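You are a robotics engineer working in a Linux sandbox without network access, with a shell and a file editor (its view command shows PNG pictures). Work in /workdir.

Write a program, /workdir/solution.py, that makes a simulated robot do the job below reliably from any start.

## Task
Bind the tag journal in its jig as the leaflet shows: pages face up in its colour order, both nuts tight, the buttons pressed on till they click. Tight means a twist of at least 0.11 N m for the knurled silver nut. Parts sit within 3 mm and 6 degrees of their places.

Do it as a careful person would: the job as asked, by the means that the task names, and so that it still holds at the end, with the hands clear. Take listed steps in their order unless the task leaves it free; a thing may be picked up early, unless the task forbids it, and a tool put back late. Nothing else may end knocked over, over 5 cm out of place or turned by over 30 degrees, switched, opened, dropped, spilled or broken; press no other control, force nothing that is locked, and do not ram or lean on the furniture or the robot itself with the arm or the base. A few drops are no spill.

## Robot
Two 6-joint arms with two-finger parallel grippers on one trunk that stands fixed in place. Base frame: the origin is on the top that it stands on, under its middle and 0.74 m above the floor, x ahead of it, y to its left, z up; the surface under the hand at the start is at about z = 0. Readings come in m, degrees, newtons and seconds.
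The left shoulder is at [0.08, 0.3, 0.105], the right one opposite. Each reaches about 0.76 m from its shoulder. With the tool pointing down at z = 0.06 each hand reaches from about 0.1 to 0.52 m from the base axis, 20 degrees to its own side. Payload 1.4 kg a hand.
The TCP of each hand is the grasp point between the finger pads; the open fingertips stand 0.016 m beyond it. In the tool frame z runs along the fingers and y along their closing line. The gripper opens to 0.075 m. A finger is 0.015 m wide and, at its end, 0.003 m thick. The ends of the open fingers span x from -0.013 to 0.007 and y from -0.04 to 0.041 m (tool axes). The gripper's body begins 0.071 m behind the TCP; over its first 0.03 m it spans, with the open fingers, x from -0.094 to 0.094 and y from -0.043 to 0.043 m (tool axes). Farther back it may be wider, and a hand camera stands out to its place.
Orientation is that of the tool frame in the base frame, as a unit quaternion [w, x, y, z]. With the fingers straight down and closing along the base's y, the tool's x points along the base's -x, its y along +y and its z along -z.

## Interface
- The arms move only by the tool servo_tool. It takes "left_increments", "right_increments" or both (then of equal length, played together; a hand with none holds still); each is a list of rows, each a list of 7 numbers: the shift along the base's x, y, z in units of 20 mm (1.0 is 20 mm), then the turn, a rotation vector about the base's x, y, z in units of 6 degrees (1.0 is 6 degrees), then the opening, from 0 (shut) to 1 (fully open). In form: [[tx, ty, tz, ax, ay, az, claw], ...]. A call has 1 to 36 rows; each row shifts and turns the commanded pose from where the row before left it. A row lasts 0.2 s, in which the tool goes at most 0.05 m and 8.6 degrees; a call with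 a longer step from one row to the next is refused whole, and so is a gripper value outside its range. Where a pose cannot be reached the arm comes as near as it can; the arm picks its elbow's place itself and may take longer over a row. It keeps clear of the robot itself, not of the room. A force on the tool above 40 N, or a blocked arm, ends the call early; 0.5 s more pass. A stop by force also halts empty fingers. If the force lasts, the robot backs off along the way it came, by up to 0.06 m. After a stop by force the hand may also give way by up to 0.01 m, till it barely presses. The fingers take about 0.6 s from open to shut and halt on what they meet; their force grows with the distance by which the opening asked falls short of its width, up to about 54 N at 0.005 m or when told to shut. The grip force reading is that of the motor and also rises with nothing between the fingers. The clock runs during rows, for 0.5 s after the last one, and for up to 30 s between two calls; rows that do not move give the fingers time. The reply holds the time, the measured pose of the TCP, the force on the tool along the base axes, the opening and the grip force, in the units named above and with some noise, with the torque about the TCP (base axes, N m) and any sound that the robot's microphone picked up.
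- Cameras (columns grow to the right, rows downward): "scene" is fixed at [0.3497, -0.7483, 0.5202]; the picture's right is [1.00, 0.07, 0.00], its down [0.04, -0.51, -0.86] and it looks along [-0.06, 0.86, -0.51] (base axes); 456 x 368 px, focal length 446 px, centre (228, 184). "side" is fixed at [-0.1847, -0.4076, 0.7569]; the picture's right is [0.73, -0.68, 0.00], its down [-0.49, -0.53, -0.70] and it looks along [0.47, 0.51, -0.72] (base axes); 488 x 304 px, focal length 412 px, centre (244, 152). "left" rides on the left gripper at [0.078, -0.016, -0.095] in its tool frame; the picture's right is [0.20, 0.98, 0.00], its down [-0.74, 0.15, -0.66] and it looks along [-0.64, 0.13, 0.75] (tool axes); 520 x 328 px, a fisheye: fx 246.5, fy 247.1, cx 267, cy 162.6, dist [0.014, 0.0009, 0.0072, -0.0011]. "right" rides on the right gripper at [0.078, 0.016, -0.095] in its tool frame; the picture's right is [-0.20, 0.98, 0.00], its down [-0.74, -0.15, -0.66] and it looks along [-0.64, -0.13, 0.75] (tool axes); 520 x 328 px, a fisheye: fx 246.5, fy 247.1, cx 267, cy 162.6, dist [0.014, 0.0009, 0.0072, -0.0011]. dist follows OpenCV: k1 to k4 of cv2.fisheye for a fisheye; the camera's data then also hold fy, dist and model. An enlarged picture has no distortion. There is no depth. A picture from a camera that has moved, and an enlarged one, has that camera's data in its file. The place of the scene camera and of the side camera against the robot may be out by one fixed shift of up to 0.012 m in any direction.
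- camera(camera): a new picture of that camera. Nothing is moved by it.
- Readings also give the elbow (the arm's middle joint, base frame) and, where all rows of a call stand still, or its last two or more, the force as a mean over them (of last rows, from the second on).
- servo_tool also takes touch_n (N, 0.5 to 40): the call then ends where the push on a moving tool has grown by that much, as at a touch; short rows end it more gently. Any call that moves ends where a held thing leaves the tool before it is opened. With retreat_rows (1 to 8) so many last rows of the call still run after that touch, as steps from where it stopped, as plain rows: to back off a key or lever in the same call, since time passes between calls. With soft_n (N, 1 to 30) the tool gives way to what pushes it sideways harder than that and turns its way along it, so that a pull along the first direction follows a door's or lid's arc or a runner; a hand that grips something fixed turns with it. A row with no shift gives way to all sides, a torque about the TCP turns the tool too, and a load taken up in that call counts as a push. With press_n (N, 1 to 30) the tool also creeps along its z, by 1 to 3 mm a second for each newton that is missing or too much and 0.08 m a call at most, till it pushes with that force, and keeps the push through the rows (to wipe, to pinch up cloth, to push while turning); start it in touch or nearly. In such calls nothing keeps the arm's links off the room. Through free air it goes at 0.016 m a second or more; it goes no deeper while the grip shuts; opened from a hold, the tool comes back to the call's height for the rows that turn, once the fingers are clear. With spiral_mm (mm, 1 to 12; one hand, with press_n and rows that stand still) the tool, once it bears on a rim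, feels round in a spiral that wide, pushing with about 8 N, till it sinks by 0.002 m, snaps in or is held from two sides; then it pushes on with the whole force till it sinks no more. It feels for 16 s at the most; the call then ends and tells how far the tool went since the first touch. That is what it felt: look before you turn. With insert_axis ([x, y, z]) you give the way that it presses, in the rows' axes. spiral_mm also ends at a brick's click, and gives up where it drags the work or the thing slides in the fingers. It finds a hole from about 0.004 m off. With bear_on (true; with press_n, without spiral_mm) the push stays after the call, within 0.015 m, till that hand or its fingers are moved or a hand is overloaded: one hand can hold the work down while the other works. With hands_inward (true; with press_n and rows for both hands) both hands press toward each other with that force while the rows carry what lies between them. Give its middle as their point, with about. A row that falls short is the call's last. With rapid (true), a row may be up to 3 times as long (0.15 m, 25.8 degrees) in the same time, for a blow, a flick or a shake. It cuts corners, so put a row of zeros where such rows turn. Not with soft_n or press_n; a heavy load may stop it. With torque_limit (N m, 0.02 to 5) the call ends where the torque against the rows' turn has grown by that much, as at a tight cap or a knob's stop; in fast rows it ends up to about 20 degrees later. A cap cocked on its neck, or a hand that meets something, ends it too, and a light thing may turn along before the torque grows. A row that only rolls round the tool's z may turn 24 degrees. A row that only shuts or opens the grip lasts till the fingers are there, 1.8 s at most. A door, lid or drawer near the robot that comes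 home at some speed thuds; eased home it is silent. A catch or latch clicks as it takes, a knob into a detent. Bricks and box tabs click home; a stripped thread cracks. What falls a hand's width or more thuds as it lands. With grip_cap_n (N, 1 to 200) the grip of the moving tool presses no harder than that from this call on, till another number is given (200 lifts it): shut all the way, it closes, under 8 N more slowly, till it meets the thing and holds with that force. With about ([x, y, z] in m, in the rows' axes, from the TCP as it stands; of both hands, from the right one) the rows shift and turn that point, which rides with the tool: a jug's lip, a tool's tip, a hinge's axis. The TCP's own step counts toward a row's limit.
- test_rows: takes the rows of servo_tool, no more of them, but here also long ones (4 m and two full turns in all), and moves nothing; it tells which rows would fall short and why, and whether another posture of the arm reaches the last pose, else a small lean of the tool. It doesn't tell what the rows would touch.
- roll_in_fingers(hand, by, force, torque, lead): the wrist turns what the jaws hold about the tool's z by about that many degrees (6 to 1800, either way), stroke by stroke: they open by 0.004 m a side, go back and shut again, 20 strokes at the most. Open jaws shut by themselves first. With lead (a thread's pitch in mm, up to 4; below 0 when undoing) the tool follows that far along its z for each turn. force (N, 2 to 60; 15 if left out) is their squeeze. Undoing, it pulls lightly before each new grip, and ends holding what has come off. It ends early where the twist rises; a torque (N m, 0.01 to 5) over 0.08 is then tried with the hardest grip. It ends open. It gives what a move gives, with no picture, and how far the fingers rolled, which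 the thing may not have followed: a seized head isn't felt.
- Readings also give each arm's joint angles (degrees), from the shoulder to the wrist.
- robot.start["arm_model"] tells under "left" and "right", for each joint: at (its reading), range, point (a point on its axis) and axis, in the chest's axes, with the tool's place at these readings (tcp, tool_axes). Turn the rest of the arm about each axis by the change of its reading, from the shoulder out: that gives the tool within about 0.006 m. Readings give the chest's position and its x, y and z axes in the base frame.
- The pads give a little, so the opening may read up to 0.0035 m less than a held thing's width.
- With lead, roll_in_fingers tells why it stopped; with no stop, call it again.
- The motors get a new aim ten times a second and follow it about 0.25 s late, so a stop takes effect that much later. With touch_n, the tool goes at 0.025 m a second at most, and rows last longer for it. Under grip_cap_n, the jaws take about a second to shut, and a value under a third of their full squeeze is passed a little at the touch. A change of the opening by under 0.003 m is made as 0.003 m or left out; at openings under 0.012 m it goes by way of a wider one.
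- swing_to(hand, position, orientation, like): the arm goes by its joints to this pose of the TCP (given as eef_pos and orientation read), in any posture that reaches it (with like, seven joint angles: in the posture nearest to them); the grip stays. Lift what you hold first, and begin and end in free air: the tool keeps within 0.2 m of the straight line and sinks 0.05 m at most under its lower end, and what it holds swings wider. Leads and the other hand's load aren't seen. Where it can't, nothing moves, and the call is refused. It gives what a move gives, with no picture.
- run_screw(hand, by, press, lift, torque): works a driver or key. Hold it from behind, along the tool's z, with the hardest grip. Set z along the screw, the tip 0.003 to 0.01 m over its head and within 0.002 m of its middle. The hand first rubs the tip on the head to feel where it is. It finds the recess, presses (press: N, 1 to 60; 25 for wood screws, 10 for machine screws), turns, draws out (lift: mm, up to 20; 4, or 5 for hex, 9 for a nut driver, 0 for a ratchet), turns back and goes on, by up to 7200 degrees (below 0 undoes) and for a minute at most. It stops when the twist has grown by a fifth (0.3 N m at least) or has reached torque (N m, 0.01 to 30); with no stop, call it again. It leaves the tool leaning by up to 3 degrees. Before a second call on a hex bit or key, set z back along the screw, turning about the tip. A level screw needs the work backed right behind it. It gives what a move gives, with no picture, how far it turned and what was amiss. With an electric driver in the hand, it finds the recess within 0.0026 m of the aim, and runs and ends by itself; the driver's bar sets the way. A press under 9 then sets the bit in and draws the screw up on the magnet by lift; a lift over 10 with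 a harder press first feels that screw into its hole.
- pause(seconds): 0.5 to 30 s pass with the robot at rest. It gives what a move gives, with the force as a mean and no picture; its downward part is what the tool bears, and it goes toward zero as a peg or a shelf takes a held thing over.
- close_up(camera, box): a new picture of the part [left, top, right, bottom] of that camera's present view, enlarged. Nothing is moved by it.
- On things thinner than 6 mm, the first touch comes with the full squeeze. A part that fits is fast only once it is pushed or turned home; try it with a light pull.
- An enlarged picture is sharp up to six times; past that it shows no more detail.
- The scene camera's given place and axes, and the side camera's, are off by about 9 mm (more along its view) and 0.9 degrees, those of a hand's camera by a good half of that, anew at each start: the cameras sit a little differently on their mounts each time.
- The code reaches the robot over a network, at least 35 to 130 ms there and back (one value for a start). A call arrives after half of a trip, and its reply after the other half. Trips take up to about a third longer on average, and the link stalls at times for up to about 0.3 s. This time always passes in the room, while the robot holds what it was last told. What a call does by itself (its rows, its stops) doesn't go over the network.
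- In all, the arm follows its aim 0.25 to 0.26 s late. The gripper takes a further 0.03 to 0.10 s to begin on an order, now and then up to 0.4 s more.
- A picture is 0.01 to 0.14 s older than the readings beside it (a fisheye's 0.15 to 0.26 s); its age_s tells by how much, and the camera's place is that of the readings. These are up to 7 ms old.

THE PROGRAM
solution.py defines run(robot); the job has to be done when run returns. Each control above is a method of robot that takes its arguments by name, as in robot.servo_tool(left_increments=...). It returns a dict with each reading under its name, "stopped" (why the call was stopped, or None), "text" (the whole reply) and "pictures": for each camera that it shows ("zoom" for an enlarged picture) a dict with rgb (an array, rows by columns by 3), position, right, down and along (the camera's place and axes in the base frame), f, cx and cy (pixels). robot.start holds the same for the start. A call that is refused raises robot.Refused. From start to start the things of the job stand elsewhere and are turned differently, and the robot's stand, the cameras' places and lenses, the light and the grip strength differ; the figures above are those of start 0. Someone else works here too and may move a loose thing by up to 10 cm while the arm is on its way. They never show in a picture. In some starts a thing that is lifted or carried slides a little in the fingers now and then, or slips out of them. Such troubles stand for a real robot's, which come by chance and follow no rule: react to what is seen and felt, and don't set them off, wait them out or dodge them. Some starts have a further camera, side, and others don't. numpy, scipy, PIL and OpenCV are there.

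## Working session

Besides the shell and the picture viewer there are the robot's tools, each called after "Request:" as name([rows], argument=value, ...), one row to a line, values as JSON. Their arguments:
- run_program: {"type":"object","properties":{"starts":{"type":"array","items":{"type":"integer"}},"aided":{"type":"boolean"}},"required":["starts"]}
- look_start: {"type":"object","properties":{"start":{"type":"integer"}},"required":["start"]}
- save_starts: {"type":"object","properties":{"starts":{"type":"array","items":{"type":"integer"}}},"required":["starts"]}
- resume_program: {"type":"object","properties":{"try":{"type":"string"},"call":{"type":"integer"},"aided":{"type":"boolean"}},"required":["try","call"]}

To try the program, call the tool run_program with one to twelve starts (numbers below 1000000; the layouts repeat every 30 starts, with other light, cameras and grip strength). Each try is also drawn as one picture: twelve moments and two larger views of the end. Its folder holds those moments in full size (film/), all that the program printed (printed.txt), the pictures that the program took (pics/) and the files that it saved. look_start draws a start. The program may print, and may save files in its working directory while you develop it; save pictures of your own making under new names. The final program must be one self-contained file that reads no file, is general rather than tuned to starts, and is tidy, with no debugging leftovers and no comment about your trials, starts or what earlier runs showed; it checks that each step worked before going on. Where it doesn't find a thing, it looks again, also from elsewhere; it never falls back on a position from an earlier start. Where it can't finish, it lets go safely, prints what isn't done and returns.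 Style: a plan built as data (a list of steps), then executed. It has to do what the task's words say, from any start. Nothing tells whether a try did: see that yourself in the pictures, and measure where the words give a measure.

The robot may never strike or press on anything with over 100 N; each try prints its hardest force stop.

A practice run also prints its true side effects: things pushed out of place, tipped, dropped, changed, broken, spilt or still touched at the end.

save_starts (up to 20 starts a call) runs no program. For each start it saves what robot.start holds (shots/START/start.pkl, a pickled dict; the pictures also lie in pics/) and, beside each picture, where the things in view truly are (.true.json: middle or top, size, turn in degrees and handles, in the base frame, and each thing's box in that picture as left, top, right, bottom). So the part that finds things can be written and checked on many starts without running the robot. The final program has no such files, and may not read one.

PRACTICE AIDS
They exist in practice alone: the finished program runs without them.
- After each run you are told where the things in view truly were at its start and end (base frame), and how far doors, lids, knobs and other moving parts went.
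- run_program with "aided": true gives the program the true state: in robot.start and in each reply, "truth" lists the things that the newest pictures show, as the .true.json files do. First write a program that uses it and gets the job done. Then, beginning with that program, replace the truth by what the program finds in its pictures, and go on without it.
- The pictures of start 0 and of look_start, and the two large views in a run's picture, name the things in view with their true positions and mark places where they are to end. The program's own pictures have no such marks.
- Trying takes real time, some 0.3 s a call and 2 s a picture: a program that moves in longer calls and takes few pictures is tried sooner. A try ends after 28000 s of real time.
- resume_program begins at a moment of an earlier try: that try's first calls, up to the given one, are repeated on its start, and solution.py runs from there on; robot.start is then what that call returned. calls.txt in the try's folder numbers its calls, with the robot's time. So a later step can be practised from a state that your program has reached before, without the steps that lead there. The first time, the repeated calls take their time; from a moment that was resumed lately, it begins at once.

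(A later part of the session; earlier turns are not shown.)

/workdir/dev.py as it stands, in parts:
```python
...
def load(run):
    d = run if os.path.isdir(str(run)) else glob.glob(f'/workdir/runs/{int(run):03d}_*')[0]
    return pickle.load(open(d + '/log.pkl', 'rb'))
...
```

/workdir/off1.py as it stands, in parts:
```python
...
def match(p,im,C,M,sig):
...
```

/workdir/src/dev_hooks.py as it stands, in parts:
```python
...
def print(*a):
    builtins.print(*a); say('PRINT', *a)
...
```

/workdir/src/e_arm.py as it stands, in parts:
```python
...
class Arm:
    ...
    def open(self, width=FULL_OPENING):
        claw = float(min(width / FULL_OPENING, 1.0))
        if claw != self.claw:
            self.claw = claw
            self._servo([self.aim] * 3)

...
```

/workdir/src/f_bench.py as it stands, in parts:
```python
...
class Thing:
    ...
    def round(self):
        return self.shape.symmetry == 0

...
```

View /workdir/pics/a.png

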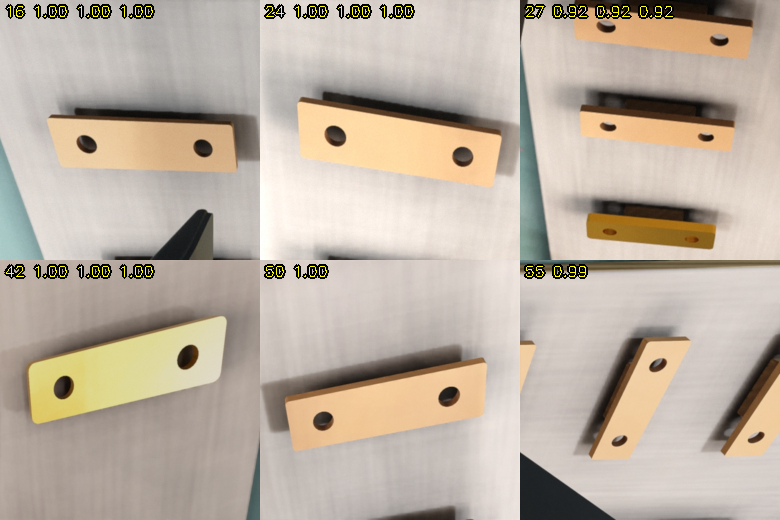

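```bash
cd /workdir && ./show.py 030:144 86 98 100 106 115 117 -s 0.9 -c 3 -best; ./tr.py 030:144 96..110 -g 'spacer' -w 170
```

```text
[98] obs l spacer True q99 sh0.87 chi0 [0.4 -0.4 0.3 0.1 -0.1 -0.0] at [0.7 -0.4 13.2] T[16,1,-1] y-90 t0
[100] obs l spacer True q97 sh0.87 chi0 [0.1 -0.1 -0.1 0.0 -0.0 0.0] at [0.7 -0.3 13.3] T[19,4,-1] y-90 t1
[102] obs l spacer True q99 sh0.87 chi0 [0.0 -0.1 -0.0 -0.2 0.1 -0.0] at [0.6 -0.3 13.6] T[16,2,0] y-90 t1
[104] obs l spacer True q98 sh0.87 chi0 [0.0 0.0 0.0 -0.1 0.1 -0.0] at [0.6 -0.3 13.5] T[17,3,-1] y-90 t0
[106] obs l spacer True q97 sh0.87 chi0 [-0.0 -0.0 -0.0 -0.1 0.0 -0.0] at [0.6 -0.3 13.5] T[18,3,0] y-90 t1
[110] SINKS spacer True from [0.8 -0.2 3.8] to [0.0 0.3 -5.2]
```

View /workdir/pics/m.png

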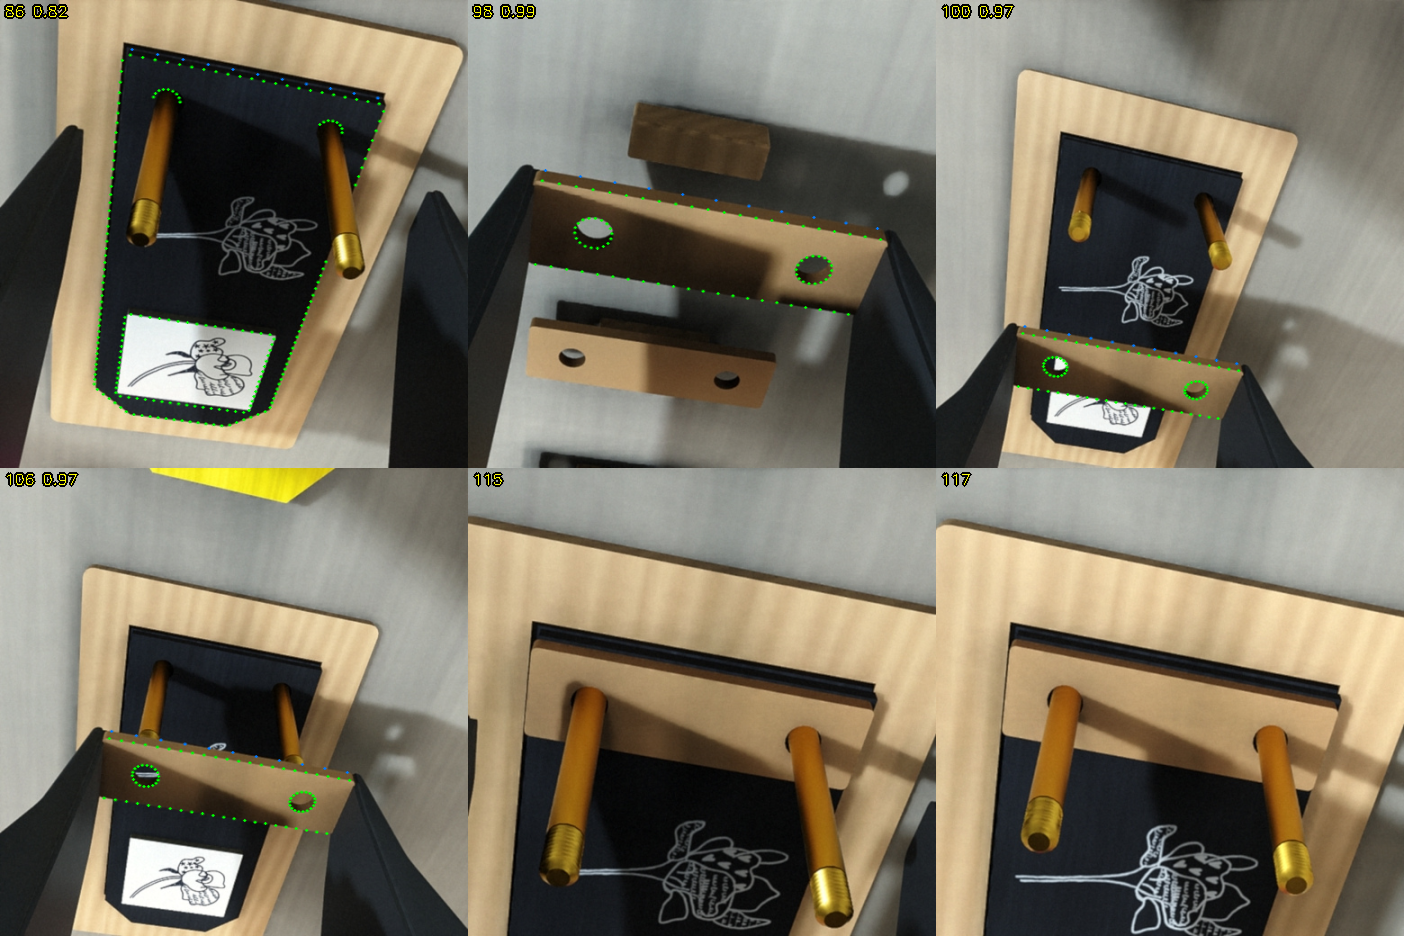

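```bash
cd /workdir && python - <<'E'
import pickle,numpy as np
L=pickle.load(open('runs/030_start144/log.pkl','rb')); last=None
for i,(n,k,r) in enumerate(L):
    T=[(t['name'][:6],*np.round(np.array(t['centre'])*1000).astype(int).tolist()) for t in r.get('truth',[]) if ('spacer' in t['name'] or 'black' in t['name']) and t['centre'][0]>.3 and t['centre'][2]<.03]
    if T and T!=last and i>110: print(i,T); last=T
E
./tr.py 030:144 245..310 -g 'STEP|PRINT|SEATED|SINKS|WAY|obs . spacer|identify s' -w 150; ls runs/030_start144/film | tail -4
```

```text
111 [('black ', 348, -20, 16)]
112 [('black ', 348, -20, 16), ('brown ', 348, 33, 22)]
113 [('black ', 348, -20, 16), ('brown ', 348, 33, 17)]
150 [('black ', 348, -20, 16), ('brown ', 348, 34, 17)]
155 [('black ', 349, -20, 16), ('brown ', 349, 34, 17)]
157 [('black ', 349, -20, 16), ('brown ', 348, 34, 19), ('brown ', 349, 34, 23)]
158 [('black ', 349, -20, 16), ('brown ', 349, 34, 17), ('brown ', 349, 34, 20)]
200 [('black ', 349, -20, 16), ('brown ', 349, 34, 17), ('brown ', 349, 34, 20), ('brown ', 349, 34, 27)]
201 [('black ', 349, -20, 16), ('brown ', 349, 34, 17), ('brown ', 349, 34, 20), ('brown ', 348, 34, 23)]
240 [('black ', 349, -20, 16), ('brown ', 349, 34, 17), ('brown ', 349, 34, 20), ('brown ', 349, 34, 23)]
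246 [('black ', 349, -20, 16), ('brown ', 349, 34, 17), ('brown ', 349, 34, 20), ('brown ', 348, 34, 23)]
248 [('black ', 348, -20, 16), ('brown ', 348, 34, 17), ('brown ', 348, 34, 20), ('brown ', 348, 34, 23), ('brown ', 348, 35, 26)]
270 [('black ', 348, -20, 16), ('brown ', 347, 33, 18), ('brown ', 347, 33, 21), ('brown ', 347, 34, 24), ('brown ', 347, 34, 27)]
271 [('black ', 348, -21, 16)]
279 [('black ', 348, -20, 16)]
281 [('black ', 349, -20, 16)]
286 [('black ', 349, -18, 25)]
288 [('black ', 349, -18, 26)]
290 [('black ', 349, -18, 27)]
292 [('black ', 349, -17, 29)]
296 [('black ', 349, -18, 18)]
297 [('black ', 349, -17, 28)]
298 [('black ', 349, -19, 16), ('brown ', 352, 23, 17), ('brown ', 352, 23, 20), ('brown ', 352, 23, 23), ('brown ', 352, 23, 26)]
299 [('black ', 349, -19, 16), ('brown ', 352, 22, 17), ('brown ', 352, 23, 20), ('brown ', 352, 23, 23), ('brown ', 352, 23, 26)]
[250] obs l spacer None
[252] obs l spacer None
[253] PRINT thread the spacer on the posts: the spacer is not seen in its place
[260] obs l spacer True q98 sh0.74 chi0 [0.0 -0.0 -0.0 -0.1 -0.0 0.0] at [329.7 31.2 25.0] T[18,4,-1] y-90 t0
[260] identify spacer [329.4 31.7 26.2] [0.98, 0.98] T[18,4,-1] y-90 t0
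[260] WAY spacer [329.7 31.3 26.5] [0.3 1.1 57.0] left cost 12 z [-0.3 -1.1 -57.0] x [0.0 1.0] op 74 
[264] obs l spacer True q98 sh0.74 chi3 [0.4 0.3 -0.0 -0.2 0.1 0.2] at [329.9 31.5 25.0] T[18,3,0] y-90 t0
[266] obs l spacer True q99 sh0.74 chi1 [0.1 0.0 -0.7 0.2 -0.1 0.1] at [329.9 31.4 24.6] T[18,4,0] y-90 t0
[268] obs l spacer True q95/95 sh0.66 chi16/1 [-0.9 -1.4 -0.6 0.4 -0.4 0.1] at [329.1 30.2 24.1] T[19,4,-3] y-90 t0
[272] obs l spacer True q87/90/54 sh0.57 chi0/0/19 [-0.2 -0.0 0.7 0.2 -0.1 -0.2] at [1.1 -0.1 13.8] T[19,5,0] y-90 t0
[274] obs l spacer True q99 sh0.89 chi1 [-0.0 0.5 0.7 0.4 -0.1 0.1] at [1.5 -0.1 13.3] T[19,4,1] y-90 t1
[276] obs l spacer True q100 sh0.89 chi1 [-0.0 0.3 0.4 0.0 0.2 -0.1] at [1.6 -0.1 13.2] T[17,2,0] y-90 t1
[278] obs l spacer True q100 sh0.89 chi0 [-0.0 0.2 0.2 0.0 0.1 -0.1] at [1.6 -0.2 13.1] T[18,2,1] y-90 t0
[280] obs l spacer True q100 sh0.89 chi0 [-0.0 0.1 0.1 0.1 0.1 -0.0] at [1.7 -0.2 13.2] T[18,2,-2] y-90 t0
[283] SINKS spacer False from [-1.6 -1.1 7.9] to [-1.2 0.2 6.2]
[285] obs l spacer True q99 sh0.89 chi0 [-0.0 0.1 0.1 0.1 -0.0 -0.0] at [1.7 -0.2 13.2] T[20,5,0] y-91 t1
[287] obs l spacer True q99 sh0.89 chi0 [-0.0 0.1 0.1 -0.1 0.1 -0.0] at [1.7 -0.2 13.4] T[17,2,0] y-91 t1
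[289] obs l spacer True q100 sh0.89 chi0 [-0.0 0.0 0.0 -0.0 0.0 -0.0] at [1.7 -0.2 13.4] T[18,4,0] y-91 t0
[291] obs l spacer True q98 sh0.89 chi0 [0.0 0.0 0.1 -0.0 0.1 -0.1] at [1.7 -0.2 13.4] T[18,3,0] y-91 t0
[296] SINKS spacer True from [-0.0 -0.9 2.5] to [2.2 -8.5 -10.3]
[301] obs l spacer None
[303] obs l spacer None
[304] PRINT thread the spacer on the posts: the spacer is not seen in its place
[304] STEP take the hands away
[308] PRINT Not done: thread the spacer on the posts; thread the pink page on the posts; thread the spacer on the posts; thread the cream page on the 
08_358s.png
09_420s.png
10_519s.png
11_586s.png
```

View /workdir/runs/030_start144/film.png

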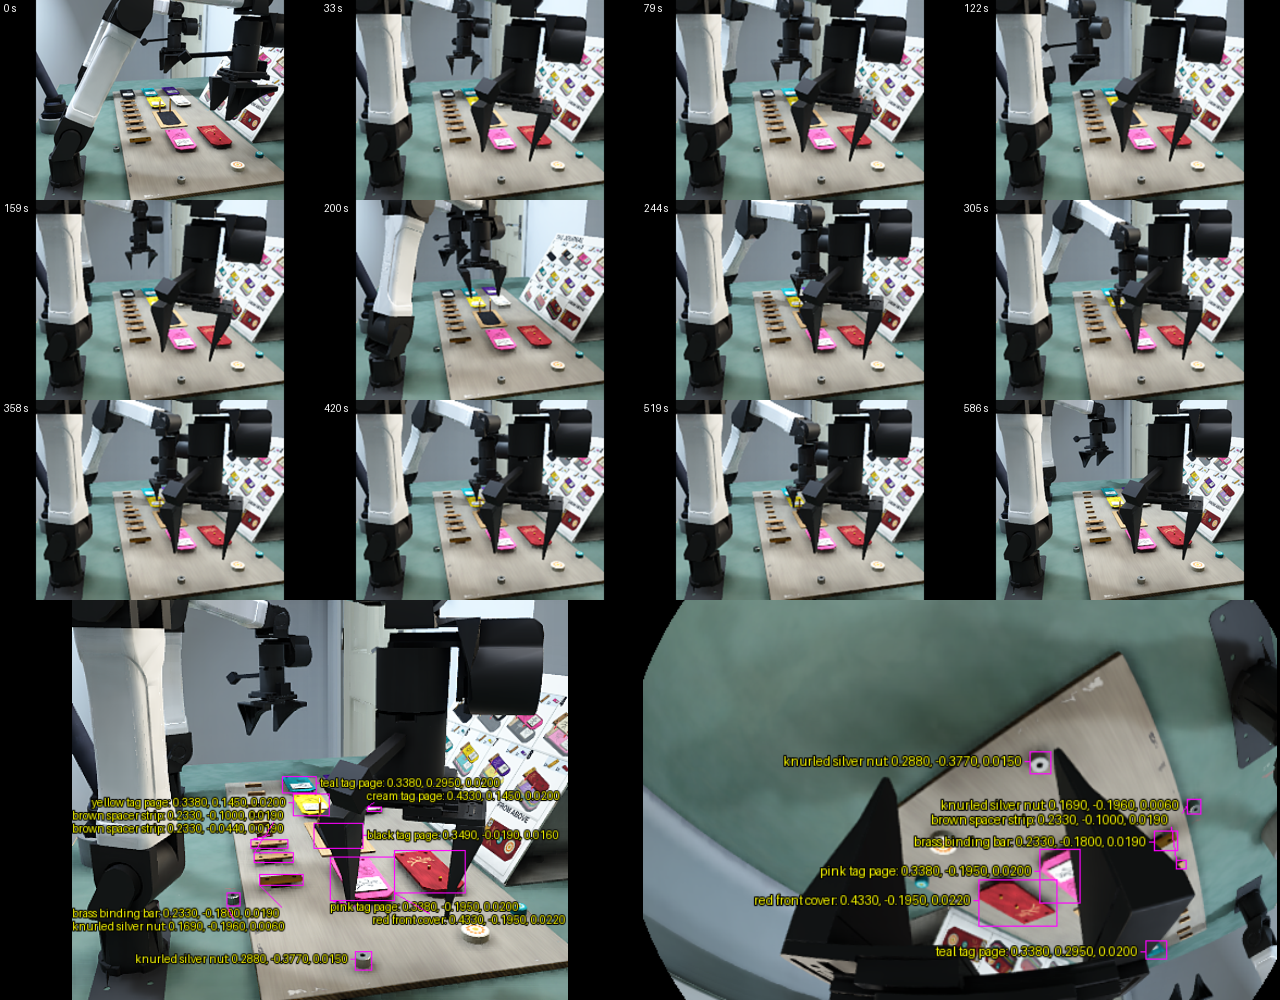

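```bash
cd /workdir && for s in 134 138 139 140 142; do echo == $s; ./tr.py 030:$s -g 'TROUBLE in (_servo|_conf)|PRINT' -w 110 | head -8; done; grep -h SINKS runs/02[79]_*/trace.txt runs/030_*/trace.txt | grep True | python -c "
import sys,re,numpy as np
R=[(np.hypot(*np.array(re.search(r'to \[(.*)\]',l)[1].split(),float)[:2]),l.strip()) for l in sys.stdin]; R.sort(); print(len(R),np.percentile([r[0] for r in R],(50,90,99)).round(1)); print(*[r[1] for r in R[-6:]],sep='\n')"; python off33.py 30
```

```text
== 134
[70] PRINT thread the black page on the posts: the left arm did not get where it was to go
[975] PRINT The journal is bound.
== 138
[71] PRINT thread the black page on the posts: the left arm did not get where it was to go
[182] TROUBLE in _servo the spacer slipped out of the fingers
[182] PRINT thread the spacer on the posts: the spacer slipped out of the fingers
[527] PRINT thread the red cover on the posts: the red cover sticks on the posts
[579] TROUBLE in _servo the brass bar slipped out of the fingers
[579] PRINT thread the brass bar on the posts: the brass bar slipped out of the fingers
[1012] PRINT The journal is bound.
== 139
[61] PRINT thread the black page on the posts: the fingers did not close on the black page
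[84] PRINT thread the black page on the posts: the black page does not sit in the fingers as it should
[85] TROUBLE in _servo the black page slipped out of the fingers
[85] PRINT thread the black page on the posts: the black page slipped out of the fingers
[881] PRINT The journal is bound.
== 140
[478] PRINT thread the purple page on the posts: the purple page sticks on the posts
[499] PRINT thread the purple page on the posts: the purple page does not sit in the fingers as it should
[500] TROUBLE in _servo the purple page slipped out of the fingers
[500] PRINT thread the purple page on the posts: the purple page slipped out of the fingers
[690] PRINT File "solution.py", line 2045, in dev_run
== 142
[391] TROUBLE in _servo the purple page slipped out of the fingers
[391] PRINT thread the purple page on the posts: the purple page slipped out of the fingers
[890] PRINT The journal is bound.
618 [0.5 0.9 1.6]
[198]  SINKS black page True from [ 0.8 -0.0  2.2] to [-1.6  0.0 -4.7]
[999]  SINKS cream button True from [-0.8 -1.2  1.6] to [-0.3  1.6 -5.1]
[272]  SINKS teal page True from [-0.2  0.7  3.1] to [ 1.4  1.0 -7.0]
[289]  SINKS spacer True from [-0.4 -0.2  3.2] to [ 0.5 -1.7 -6.3]
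[395]  SINKS yellow page True from [0.4 0.5 3.4] to [ 0.3 -2.1 -4.2]
[296]  SINKS spacer True from [-0.0 -0.9  2.5] to [  2.2  -8.5 -10.3]
102 n11 120S>168 | n12 184>208(05) 160SS>192 24S>47 | n0  | n1 24S>25
105 n11 184>205(12) | n12 184>206(07) 136S>210(01) 168SSS>179(03) | n1 80S>83 | n0 
134 n11 152S>176 | n12 184>198(06) 168SS>177 24S>65 | n1 24S>82 | n3 32S>18 80SSSS>17 72SSS>14(02)
138 n11 144S>194 | n12 184>208(06) 152S>193 24S>58 | n1 24S>96 | n1 56SS>42
139 n11 128S>167 | n12 184>207(05) 128S>196 24S>19 | n0  | n0 
140 Traceback (most recent call last):
  File "/workdir/off33.py", line 22, in <module>
    out.append(f"{pend[0]}:{-pend[1]:.0f}{pend[2]}>{max(dy,key=abs):.0f}({pend[3]:.2f})"); pend=None
                                                    ~~~^^^^^^^^^^^^
ValueError: max() iterable argument is empty
```

```bash
cd /workdir && ./tr.py 030:134 62..76 -g 'servo|WAY|PRINT' -w 210; echo; ./tr.py 030:139 48..90 -g 'servo|WAY|PRINT|obs . black|identify bl' -w 165
```

```text
[62] servo l 5 25 tool [237.2 451.4 30.3] lag [0.9 -0.5 -0.9] F [0 0 0] Mz 0.01 op 55.5 21.1
[63] servo l 7 tool [238.8 452.4 56.7] lag [1.6 1.0 -1.7] F [0 0 -3] Mz 0.02 op 55.5 21.6
[65] servo l 34 tool [341.9 92.7 98.5] lag [0.0 0.0 0.0] F [-2 1 -1] Mz 0.01 op 55.5 21.3 left hand out of reach, approached as far as the arm can: row 30 (row 30: joint 6 at its e
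[66] servo l 3 tool [341.9 92.7 98.4] lag [0.0 0.0 -0.1] F [-2 1 0] Mz -0.01 op 55.5 22.0
[67] servo l 7 tool [342.3 91.2 98.0] lag [0.0 0.0 0.0] F [-3 2 -2] Mz -0.02 op 55.5 21.4 left hand out of reach, approached as far as the arm can: row 3 (row 3: joint 6 at its end
[68] servo l 3 tool [342.4 91.1 98.0] lag [0.1 -0.1 0.0] F [-3 3 -1] Mz -0.03 op 55.5 21.6
[69] servo l 7 tool [344.7 88.4 99.1] lag [0.0 0.0 0.0] F [-3 2 -2] Mz -0.02 op 55.5 21.4 left hand out of reach, approached as far as the arm can: row 5 (row 5: joint 6 at its end
[70] servo l 3 tool [344.8 88.4 99.2] lag [0.1 0.0 0.1] F [-4 2 -2] Mz -0.04 op 55.5 21.2
[70] PRINT thread the black page on the posts: the left arm did not get where it was to go
[71] servo l 35 tool [236.1 451.1 52.2] lag [-0.2 -1.1 2.1] F [0 -1 1] Mz 0.0 op 55.5 21.7
[73] servo l 5 tool [236.9 451.6 35.9] lag [0.6 -0.5 0.3] F [0 0 2] Mz 0.01 op 55.5 21.2
[74] servo l 8 tool [235.4 452.8 29.9] lag [-0.9 0.8 -0.7] F [1 -1 2] Mz 0.01 op 55.5 21.5
[75] servo l 3 tool [235.5 452.5 29.7] lag [-0.4 -0.0 -0.5] F [0 -1 2] Mz 0.04 op 66.6 0.1
[76] servo l 7 tool [235.4 452.8 52.1] lag [-0.2 0.4 -2.6] F [1 0 -3] Mz 0.0 op 66.6 0.0

[48] servo r 29 tool [300.8 -369.4 119.0] lag [0.6 0.7 -1.1] F [-3 1 -2] Mz -0.07 op 75.1 0.0
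[51] servo r 10 tool [272.3 -460.0 123.9] lag [2.4 -0.0 -1.0] F [0 -1 0] Mz 0.02 op 75.1 0.0
[51] WAY black page [248.3 291.2 19.6] [0.0 0.0 57.0] left cost 30 z [-0.1 -5.0 -56.8] x [0.0 1.0] op 74 
[52] servo l 14 tool [248.1 344.3 87.9] lag [-1.2 -0.6 1.0] F [1 1 2] Mz 0.0 op 75.1 0.0
[53] servo l 3 tool [248.1 344.2 87.9] lag [-0.6 -0.4 0.5] F [1 1 2] Mz 0.02 op 75.1 0.0
[55] obs l black page True q88/88/88 sh1.00 chi1/0/0 [0.2 -0.0 0.5 0.1 -0.0 -0.0] at [249.2 344.0 17.3] L T[-5,4,0] y-90 t0
[56] servo l 9 tool [249.0 343.9 44.6] lag [-0.2 -0.1 -0.6] F [1 1 2] Mz -0.01 op 75.1 0.1
[57] obs l black page True q87/87/87 sh1.00 chi0/0/0 [-0.1 -0.0 0.2 -0.1 -0.0 -0.0] at [249.2 344.0 17.4] L T[-5,4,0] y-90 t0
[58] servo l 8 tool [250.1 344.0 35.1] lag [1.0 -0.1 0.9] F [0 -1 2] Mz 0.05 op 75.1 0.0
[59] obs l black page True q85/85/85 sh1.00 chi5/0/0 [-0.2 0.7 -0.0 -0.0 0.1 0.3] at [248.9 344.3 17.3] L T[-5,4,0] y-90 t0
[60] servo l 6 tool [248.8 344.6 32.5] lag [-0.2 0.1 0.4] F [1 0 2] Mz 0.01 op 75.1 0.0
[61] servo l 5 25 tool [249.1 343.8 31.9] lag [0.0 0.0 0.0] F [-1 0 0] Mz 0.02 op 46.2 0.1 stopped in row 1 (left hand): the held thing left the tool; the commanded 
[61] PRINT thread the black page on the posts: the fingers did not close on the black page
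[62] servo l 3 tool [249.1 343.9 31.9] lag [0.0 0.1 0.0] F [0 0 0] Mz 0.01 op 56.4 0.0
[63] servo l 11 tool [250.7 343.7 98.2] lag [1.7 -0.1 -0.4] F [0 1 -2] Mz -0.04 op 56.4 0.0
[64] servo r 7 tool [272.6 -459.7 123.8] lag [0.3 0.2 -0.2] F [-3 2 -2] Mz 0.02 op 75.1 0.1
[64] WAY black page [248.1 290.8 19.9] [0.0 0.1 57.0] left cost 50 z [-0.1 -5.1 -56.8] x [0.0 1.0] op 74 
[65] servo l 7 tool [247.4 344.9 88.3] lag [-1.6 0.3 1.2] F [1 0 2] Mz 0.06 op 56.4 0.1
[66] servo l 3 tool [247.6 345.3 87.7] lag [-0.6 0.6 0.1] F [0 -1 1] Mz 0.02 op 73.4 0.1
[68] obs l black page False q21/29/29 sh1.00 chi16/5/1 [0.1 3.2 -0.3 -0.1 1.3 5.4] at [248.8 344.2 17.3] L T[-2,7,0] y-81 t0
[69] servo l 7 tool [246.7 345.4 96.4] lag [-0.9 0.4 -2.2] F [0 -1 -2] Mz 0.03 op 73.4 0.1
[70] servo l 3 tool [246.8 345.4 96.4] lag [-0.4 0.2 -1.1] F [0 -1 -2] Mz 0.02 op 73.4 0.1
[72] obs l black page True q92 sh1.00 chi0 [-0.0 0.0 0.0 0.0 0.0 -0.0] at [243.2 346.9 17.2] L T[-4,4,0] y-81 t0
[72] identify black page [243.2 346.3 16.5] [0.93, 0.92] T[-4,4,0] y-81 t0
[72] WAY black page [250.3 293.9 19.7] [-0.0 0.0 57.0] left cost 50 z [0.7 -4.9 -56.8] x [-0.1 1.0] op 74 
[73] servo l 8 tool [242.6 347.2 87.1] lag [-0.5 0.0 0.0] F [0 0 2] Mz -0.01 op 73.4 0.1
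[74] servo l 3 tool [242.6 347.2 87.0] lag [-0.2 0.0 -0.1] F [0 0 1] Mz 0.0 op 73.4 0.0
[76] obs l black page True q90 sh1.00 chi0 [-0.0 0.2 0.3 0.0 -0.0 0.1] at [243.0 346.9 17.2] L T[-4,4,0] y-81 t0
[77] servo l 10 tool [241.4 346.7 46.2] lag [-1.4 -0.5 1.2] F [1 0 2] Mz -0.02 op 73.4 0.0
[78] obs l black page True q86/87/87 sh1.00 chi0/0/0 [-0.1 -0.1 0.0 0.0 -0.0 -0.0] at [243.0 346.9 17.2] L T[-4,4,0] y-81 t0
[79] servo l 8 tool [243.4 346.2 35.0] lag [0.5 -0.9 1.0] F [0 0 2] Mz 0.02 op 73.4 0.2
[80] obs l black page True q85/86/86 sh1.00 chi0/0/0 [0.0 -0.1 0.1 -0.0 0.1 -0.0] at [243.0 346.9 17.3] L T[-4,4,0] y-81 t0
[81] servo l 5 tool [243.7 346.8 32.4] lag [0.7 -0.2 0.3] F [0 0 2] Mz 0.01 op 73.4 0.1
[82] servo l 5 25 tool [243.5 346.9 32.2] lag [0.2 -0.0 -0.0] F [0 0 0] Mz 0.01 op 55.4 21.8
[83] servo l 7 tool [244.8 347.0 42.0] lag [0.0 0.0 0.0] F [-1 -1 -2] Mz 0.01 op 43.5 0.1 stopped in row 3 (left hand): the held thing left the tool; the commanded p
[84] obs l black page False q37/57/65 sh0.78 chi20/22/11 [-1.5 3.6 -13.0 -2.8 0.9 0.7] at [1.3 -0.5 14.8] T[-5,5,-9] y-79 t0
[84] PRINT thread the black page on the posts: the black page does not sit in the fingers as it should
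[85] TROUBLE in _servo the black page slipped out of the fingers
[85] PRINT thread the black page on the posts: the black page slipped out of the fingers
[86] servo l 3 tool [250.2 344.2 51.6] lag [0.4 -0.4 -0.4] F [0 0 1] Mz -0.01 op 9.9 0.0
[87] servo l 10 tool [250.9 343.6 98.7] lag [0.8 -0.5 0.2] F [0 0 -2] Mz -0.04 op 9.9 0.1
[88] servo r 7 tool [272.3 -459.6 122.9] lag [-0.2 -0.1 -0.9] F [1 -1 0] Mz -0.03 op 75.1 0.1
[89] servo l 7 tool [250.8 342.9 98.9] lag [-0.1 -0.7 0.2] F [-2 0 -1] Mz 0.0 op 9.9 0.0
[90] servo l 3 tool [250.7 343.2 99.0] lag [-0.1 -0.0 0.2] F [0 0 0] Mz -0.01 op 74.8 0.0
```

```bash
cd /workdir && ./tr.py 030:140 426..446 -g 'servo|WAY|PRINT|SINKS|obs . purple' -w 150; echo ...; ./tr.py 030:140 476..502 -g 'servo|WAY|PRINT|SINKS|obs . purple' -w 150
```

```text
[426] servo l 7 tool [432.1 255.1 55.9] lag [-0.1 -0.2 -3.1] F [1 0 -3] Mz -0.02 op 55.4 20.5
[427] obs l purple page True q82/82/82 sh0.93 chi3/0/0 [-0.3 0.8 0.3 -0.6 0.0 1.0] at [1.6 -0.3 14.0] T[0,-5,0] y-89 t0
[428] servo l 24 tool [348.1 -90.0 92.2] lag [-0.4 0.2 1.7] F [-5 5 -2] Mz -0.02 op 55.4 20.3
[429] obs l purple page True q64/68/70 sh0.37 chi0/0/0 [-0.1 -0.5 -0.2 -1.0 -0.4 0.3] at [1.5 -0.3 14.0] T[0,-5,0] y-90 t0
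[430] servo l 8 tool [348.5 -59.7 82.7] lag [-0.4 0.1 -2.6] F [6 -7 2] Mz 0.05 op 55.4 21.0
[431] obs l purple page True q74/90/89 sh0.39 chi1/1/0 [0.1 -1.8 0.5 1.1 0.3 -0.1] at [-0.3 -0.3 13.9] T[-1,-4,0] y-89 t2
[432] servo l 6 tool [347.9 -58.8 80.5] lag [-1.1 -0.9 -0.4] F [7 -8 2] Mz 0.0 op 55.4 20.9
[433] obs l purple page True q90 sh0.41 chi0 [0.0 -0.2 -0.1 -0.1 -0.0 -0.0] at [-0.4 -0.3 14.0] T[0,-3,0] y-90 t0
[434] servo l 4 tool [349.4 -57.6 79.2] lag [0.6 0.1 0.2] F [-2 2 -1] Mz 0.03 op 55.4 21.1
[435] obs l purple page True q91 sh0.45 chi0 [0.0 -0.1 -0.1 -0.1 0.0 0.0] at [-0.4 -0.3 14.1] T[-1,-5,1] y-90 t0
[436] servo l 5 tool [348.9 -57.1 76.6] lag [0.3 0.5 -0.3] F [2 -3 1] Mz 0.03 op 55.4 20.9
[437] servo l 5 tool [348.8 -57.6 74.0] lag [0.2 0.4 -0.5] F [5 -5 2] Mz 0.03 op 55.4 20.7
[438] servo l 5 tool [348.9 -57.2 70.9] lag [0.2 0.8 -1.0] F [5 -7 1] Mz 0.06 op 55.4 20.8
[438] SINKS purple page True from [0.1 -0.5 3.7] to [0.0 0.6 -5.1]
[439] servo l 3 tool [349.0 -57.3 66.1] lag [0.1 0.4 5.5] F [5 -5 10] Mz 0.01 op 55.4 21.0
[440] servo l 4 tool [349.6 -58.5 72.8] lag [0.8 -0.8 1.6] F [-4 4 -1] Mz 0.05 op 55.4 20.8
[441] servo l 3 tool [348.1 -58.3 66.1] lag [-0.7 -0.5 5.4] F [1 0 7] Mz -0.03 op 55.4 21.0
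[442] servo l 4 tool [349.0 -58.7 71.5] lag [0.1 -1.0 0.4] F [-4 4 -2] Mz 0.0 op 55.4 20.8
[443] servo l 3 tool [349.0 -57.6 65.8] lag [-0.4 0.1 5.1] F [4 -4 10] Mz -0.03 op 55.4 20.5
[444] servo l 4 tool [349.0 -58.1 71.5] lag [0.2 -0.4 0.3] F [-5 6 -3] Mz 0.01 op 55.4 20.8
[445] servo l 3 tool [348.4 -57.7 65.5] lag [0.2 0.0 4.8] F [2 -2 9] Mz 0.02 op 55.4 20.5
[446] servo l 4 tool [349.2 -57.6 71.8] lag [0.3 0.1 0.8] F [-6 6 -2] Mz 0.02 op 55.4 20.9
...
[476] servo l 4 tool [348.5 -57.9 71.8] lag [-0.3 -0.2 0.7] F [-6 7 -3] Mz -0.03 op 55.4 21.3
[477] servo l 3 tool [348.8 -57.2 64.7] lag [-0.0 0.5 4.0] F [0 0 7] Mz 0.01 op 55.4 20.8
[478] servo l 4 tool [349.0 -57.3 71.1] lag [0.2 0.4 0.1] F [-6 6 -3] Mz 0.03 op 55.4 21.0
[478] PRINT thread the purple page on the posts: the purple page sticks on the posts
[479] servo l 28 tool [244.0 257.6 50.6] lag [-0.3 1.7 0.0] F [-1 0 1] Mz 0.0 op 55.4 21.3
[480] obs l purple page True q93/93 sh0.92 chi30/1 [-0.1 0.4 1.8 -0.3 -0.0 -0.2] at [-0.5 -0.4 12.4] T[1,-4,0] y-90 t0
[481] servo l 5 tool [244.5 256.5 36.7] lag [0.2 0.7 0.6] F [0 0 2] Mz 0.05 op 55.4 21.3
[482] servo l 8 tool [243.8 255.9 30.9] lag [-0.5 0.1 -0.1] F [-1 0 2] Mz 0.01 op 55.4 20.6
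[483] servo l 3 tool [243.6 255.9 29.9] lag [-0.5 -0.1 -1.1] F [2 -1 1] Mz 0.08 op 66.7 0.1
[484] servo l 6 tool [244.0 256.4 53.8] lag [0.4 0.5 -1.2] F [0 0 -2] Mz -0.02 op 66.7 0.1
[485] obs l purple page True q93 sh1.00 chi1 [0.1 -0.0 -1.6 0.1 0.1 -0.2] at [243.3 252.2 17.2] L T[1,-4,0] y-91 t0
[486] servo l 10 tool [243.6 256.6 97.4] lag [-0.4 0.2 -1.9] F [-1 0 -2] Mz -0.02 op 66.7 0.0
[487] servo r 7 tool [270.5 -460.5 125.6] lag [-0.1 0.1 0.2] F [0 0 0] Mz -0.04 op 66.3 0.1
[487] WAY purple page [242.8 198.7 19.7] [0.0 -0.0 57.0] left cost 50 z [-0.2 -14.7 -55.1] x [0.0 1.0] op 74 
[488] servo l 7 tool [242.9 254.1 87.7] lag [-0.4 -0.5 0.5] F [1 1 1] Mz -0.07 op 66.7 0.0
[489] servo l 3 tool [242.8 254.2 87.7] lag [-0.3 -0.2 0.3] F [2 1 1] Mz -0.06 op 74.5 0.2
[491] obs l purple page True q93 sh1.00 chi2 [0.0 -0.3 0.3 0.0 -0.0 0.0] at [243.2 251.9 17.2] L T[1,-3,0] y-91 t0
[492] servo l 10 tool [243.7 253.9 46.5] lag [0.5 -0.4 1.2] F [0 0 2] Mz -0.06 op 74.5 0.1
[493] obs l purple page True q92 sh1.00 chi0 [0.3 0.1 0.2 0.0 0.0 0.0] at [243.3 251.9 17.3] L T[1,-3,0] y-91 t0
[494] servo l 8 tool [243.7 254.3 34.8] lag [0.3 -0.2 0.5] F [-1 0 2] Mz 0.0 op 74.5 0.0
[495] obs l purple page True q92 sh1.00 chi1 [-0.1 0.3 0.0 -0.0 -0.0 0.1] at [243.3 252.0 17.3] L T[1,-4,0] y-91 t0
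[496] servo l 5 tool [243.0 255.0 33.3] lag [-0.3 0.4 1.0] F [0 -1 2] Mz 0.02 op 74.5 0.0
[497] servo l 5 25 tool [243.6 254.9 32.2] lag [0.5 0.1 -0.5] F [-1 0 0] Mz 0.01 op 55.4 21.4
[498] servo l 7 tool [244.0 254.5 60.1] lag [0.0 0.0 0.0] F [0 0 -2] Mz -0.01 op 44.1 0.1 stopped in row 7 (left hand): the held thing left the tool; 
[499] obs l purple page False q27/33/41 sh0.76 chi21/26/19 [0.2 6.7 -16.9 6.1 -0.0 -0.8] at [1.1 -0.3 15.1] T[1,-2,-27] y-92 t0
[499] PRINT thread the purple page on the posts: the purple page does not sit in the fingers as it should
[500] TROUBLE in _servo the purple page slipped out of the fingers
[500] PRINT thread the purple page on the posts: the purple page slipped out of the fingers
[501] servo l 3 tool [242.4 256.2 51.7] lag [-1.8 1.4 -0.2] F [0 0 2] Mz -0.03 op 10.1 0.1
[502] servo l 10 tool [242.3 256.6 97.9] lag [-0.2 0.3 -1.5] F [-1 -1 -2] Mz 0.03 op 10.1 0.1
```

```bash
cd /workdir && cat > off47.py <<'E'
import pickle,numpy as np,re,glob,collections
H=collections.defaultdict(list); big=[]
for d in sorted(glob.glob('runs/02[79]_*')+glob.glob('runs/03*')):
    try: T=open(d+'/trace.txt').read().split('\n')
    except: continue
    for i,l in enumerate(T):
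        m=re.match(r'\[(\d+)\]\s+SINKS (.*) True',l)
        if m and 'nut' not in m[2] and 'button' not in m[2]:
            n=0
            while 'servo' in T[i+1+n]: n+=1
            k=(n-2)//2 if n<40 else 99; H['page' if 'page' in m[2] else m[2]].append(k)
            if k>5: big.append((d[5:],int(m[1]),m[2],k))
for k,v in H.items(): print(k,sorted(collections.Counter(v).items()))
print(big)
for d,c,name in (('030_start140',438,'purple'),('030_start138',487,'red')):
    L=pickle.load(open(f'runs/{d}/log.pkl','rb'))
    for i in range(c,c+41,1):
        if (i-c)%4==1 or i==c:
            t=[t for t in L[i][2].get('truth',[]) if name in t['name']]
            if t: print(i,(np.array(t[0]['centre'])*1000).round(1),t[0]['yaw'],t[0]['tilt'],end=' | ')
    print()
E
python off47.py; grep -h -A1 'left the tool' runs/02[79]_*/trace.txt runs/030*/trace.txt | grep 'left the tool' | sed 's/lag.*Mz//; s/(.*//' 
```

```text
page [(1, 111), (2, 49), (3, 18), (4, 17), (5, 7), (6, 3), (7, 1), (8, 2), (9, 1), (12, 1), (13, 1), (99, 2)]
spacer [(1, 113), (2, 64), (3, 17), (4, 14), (5, 5), (6, 1), (7, 1)]
red cover [(1, 14), (2, 11), (3, 3), (5, 4), (9, 2), (12, 1), (99, 1)]
brass bar [(1, 21), (2, 5), (3, 4), (4, 1), (5, 1), (7, 1)]
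[('027_start39', 463, 'red cover', 12), ('027_start46', 354, 'yellow page', 7), ('027_start49', 108, 'spacer', 6), ('027_start49', 325, 'yellow page', 6), ('027_start49', 454, 'red cover', 9), ('027_start51', 334, 'yellow page', 6), ('029_start102', 181, 'pink page', 13), ('029_start102', 385, 'yellow page', 9), ('029_start106', 281, 'teal page', 99), ('029_start95', 263, 'teal page', 12), ('029_start96', 510, 'brass bar', 7), ('029_start97', 461, 'red cover', 9), ('030_start138', 487, 'red cover', 99), ('030_start139', 266, 'spacer', 7), ('030_start140', 438, 'purple page', 99), ('030_start142', 212, 'cream page', 8), ('030_start147', 106, 'black page', 6), ('030_start150', 425, 'purple page', 8)]
438 [ 348. -119.   60.] -90.0 0 | 439 [ 349. -119.   58.] -90.0 1 | 443 [ 349. -119.   58.] -90.0 1 | 447 [ 348. -119.   58.] -90.0 0 | 451 [ 348. -118.   58.] -90.0 0 | 455 [ 349. -119.   58.] -90.0 0 | 459 [ 348. -118.   58.] -90.0 1 | 463 [ 348. -118.   58.] -90.0 1 | 467 [ 348. -119.   58.] -90.0 0 | 471 [ 348. -118.   58.] -90.0 1 | 475 [ 348. -118.   58.] -90.0 1 | 
487 [348.  80.  63.] -90.0 0 | 488 [348.  80.  59.] -90.0 1 | 492 [348.  80.  59.] -90.0 1 | 496 [348.  80.  59.] -90.0 0 | 500 [348.  80.  59.] -90.0 0 | 504 [348.  79.  59.] -90.0 1 | 508 [348.  80.  59.] -90.0 1 | 512 [349.  79.  59.] -90.0 1 | 516 [349.  79.  59.] -90.0 1 | 520 [349.  79.  59.] -90.0 1 | 524 [349.  79.  59.] -90.0 1 | 
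[144]    servo r 7 tool [ 332.7 -329.5   54.8]  -0.04 op 36.5 0.0 stopped in row 5 
[123]    servo l 5 25 tool [285.4 -91.5  32.9]  0.01 op 27.7 0.2 stopped in row 2 
[130]    servo l 7 tool [238.4 249.9  57.5]  -0.09 op 44.0 0.1 stopped in row 5 
[890]    servo r 16 tool [ 300.7 -208.9  115.9]  -0.03 op 35.8 0.1 heard: thud stopped in row 8 
[106]    servo r 11 tool [ 346.0 -168.6   41.5]  0.03 op 51.7 0.1 stopped in row 7 
[489]    servo r 7 tool [ 231.3 -295.9   42.1]  -0.01 op 34.6 0.1 stopped in row 3 
[762]    servo r 29 0.17 tool [365.9 -62.9  71.6]  -0.05 op 0.0 39.1 stopped in row 19 
[709]    servo l 29 0.17 tool [369.0  77.5  71.2]  -0.07 op 0.0 42.1 stopped in row 16 
[466]    servo r 16 tool [301.9 -60.4  95.2]  0.05 op 43.2 0.0 stopped in row 14 
[765]    servo l 29 0.17 tool [368.5  26.2  70.4]  0.06 op 0.0 41.6 stopped in row 21 
[788]    servo l 29 0.17 tool [335.5  25.5  71.4]  -0.01 op 0.0 40.6 stopped in row 18 
[61]    servo l 5 25 tool [249.1 343.8  31.9]  0.02 op 46.2 0.1 stopped in row 1 
[83]    servo l 7 tool [244.8 347.0  42.0]  0.01 op 43.5 0.1 stopped in row 3 
[498]    servo l 7 tool [244.0 254.5  60.1]  -0.01 op 44.1 0.1 stopped in row 7 
```

```bash
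cd /workdir && cat > off48.py <<'E'
import numpy as np,re,glob,collections
vec=lambda s:np.array(s.split(),float); R=[]
for d in sorted(glob.glob('runs/02[5679]_*')+glob.glob('runs/03*')):
    try: T=open(d+'/trace.txt').read().split('\n')
    except: continue
    for i,l in enumerate(T):
        if ' WAY ' in l:
            name=re.search(r'WAY (.*?) \[',l)[1]; z=vec(re.search(r' z \[(.*?)\]',l)[1]); lean=np.degrees(np.arccos(min(1,-z[2]/np.linalg.norm(z))))
        m=re.match(r'\[(\d+)\]\s+servo (.) 5 (25|200) tool \[(.*?)\]',l)
        if m:
            o=[x for x in T[i-3:i] if f' {name} True' in x and ' at ' in x]
            if not o or 'posts' in ''.join(T[i-3:i]): continue
            tz=vec(re.search(r' at \[(.*?)\]',o[-1])[1])[2]; j=i
            while not re.search('SINKS|PRINT| WAY ',T[j]): j+=1
            lost=bool(re.search('slipped|not close|not sit',T[j]))
            R.append((name,vec(m[4])[2]-tz,lean,lost,d[5:],int(m[1]),int(re.match(r'\[(\d+)',T[j])[1])-int(m[1]),float(l.split(' op ')[1].split()[1]),m[2]))
G=collections.defaultdict(list)
for r in R: G[r[0].split()[-1]].append(r)
for k,v in G.items():
    h=np.array([r[1] for r in v]); print(k,len(v),'height',np.percentile(h,(5,50,95)).round(1),'lean',np.percentile([r[2] for r in v],(50,90)).round(), 'force',np.percentile([r[7] for r in v],(5,50,95)))
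    for r in v:
        if r[3]: print('    LOST',r[0],r[8],f'h{r[1]:.1f} lean{r[2]:.0f} F{r[7]}',r[4],r[5],'+%d'%r[6])
E
python off48.py
```

```text
spacer 219 height [13.1 14.1 15.1] lean [0. 5.] force [20.69 22.1  25.9 ]
    LOST spacer r h15.1 lean0 F21.6 027_start58 488 +2
    LOST spacer l h15.1 lean0 F21.9 030_start138 179 +3
page 235 height [13.3 14.2 15.5] lean [ 0. 10.] force [20.5 21.9 26. ]
    LOST pink page r h14.3 lean0 F22.1 027_start46 143 +2
    LOST pink page l h15.9 lean5 F0.2 027_start51 123 +0
    LOST black page l h14.3 lean10 F21.4 027_start53 129 +2
    LOST yellow page r h15.9 lean15 F22.8 027_start53 414 +3
    LOST cream page r h17.0 lean10 F20.5 027_start58 205 +3
    LOST teal page r h14.7 lean20 F0.1 027_start58 282 +0
    LOST teal page r h14.6 lean9 F20.4 027_start58 303 +1
    LOST pink page r h14.0 lean4 F21.3 029_start102 143 +1
    LOST teal page r h14.3 lean20 F20.3 029_start106 240 +1
    LOST teal page r h15.8 lean20 F23.3 029_start91 274 +3
    LOST black page l h14.6 lean5 F0.1 030_start139 61 +0
    LOST black page l h14.9 lean5 F21.8 030_start139 82 +2
    LOST purple page l h14.9 lean15 F21.4 030_start140 497 +2
    LOST purple page l h14.3 lean0 F24.4 030_start142 388 +3
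cover 37 height [12.8 14.3 15.5] lean [ 5. 15.] force [20.68 22.2  26.04]
    LOST red cover r h13.4 lean0 F26.2 029_start107 463 +4
bar 36 height [14.8 15.8 17.1] lean [ 5. 10.] force [20.55 21.95 25.45]
    LOST brass bar r h15.1 lean5 F22.8 027_start49 485 +3
    LOST brass bar r h14.9 lean0 F21.2 027_start53 887 +4
    LOST brass bar l h16.4 lean5 F21.7 030_start138 576 +3
nut 73 height [17.6 18.8 31.7] lean [ 1. 10.] force [46.96 54.5  58.68]
    LOST nut r h45.4 lean19 F37.8 027_start46 553 +0
    LOST nut r h63.9 lean35 F43.3 027_start46 570 +0
    LOST nut r h39.9 lean19 F42.6 027_start46 590 +0
    LOST nut r h61.5 lean35 F43.1 027_start46 607 +0
    LOST nut r h22.6 lean4 F59.1 027_start53 1062 +2
button 61 height [16.8 18.2 19.4] lean [0. 5.] force [50.7 55.4 58.6]
```

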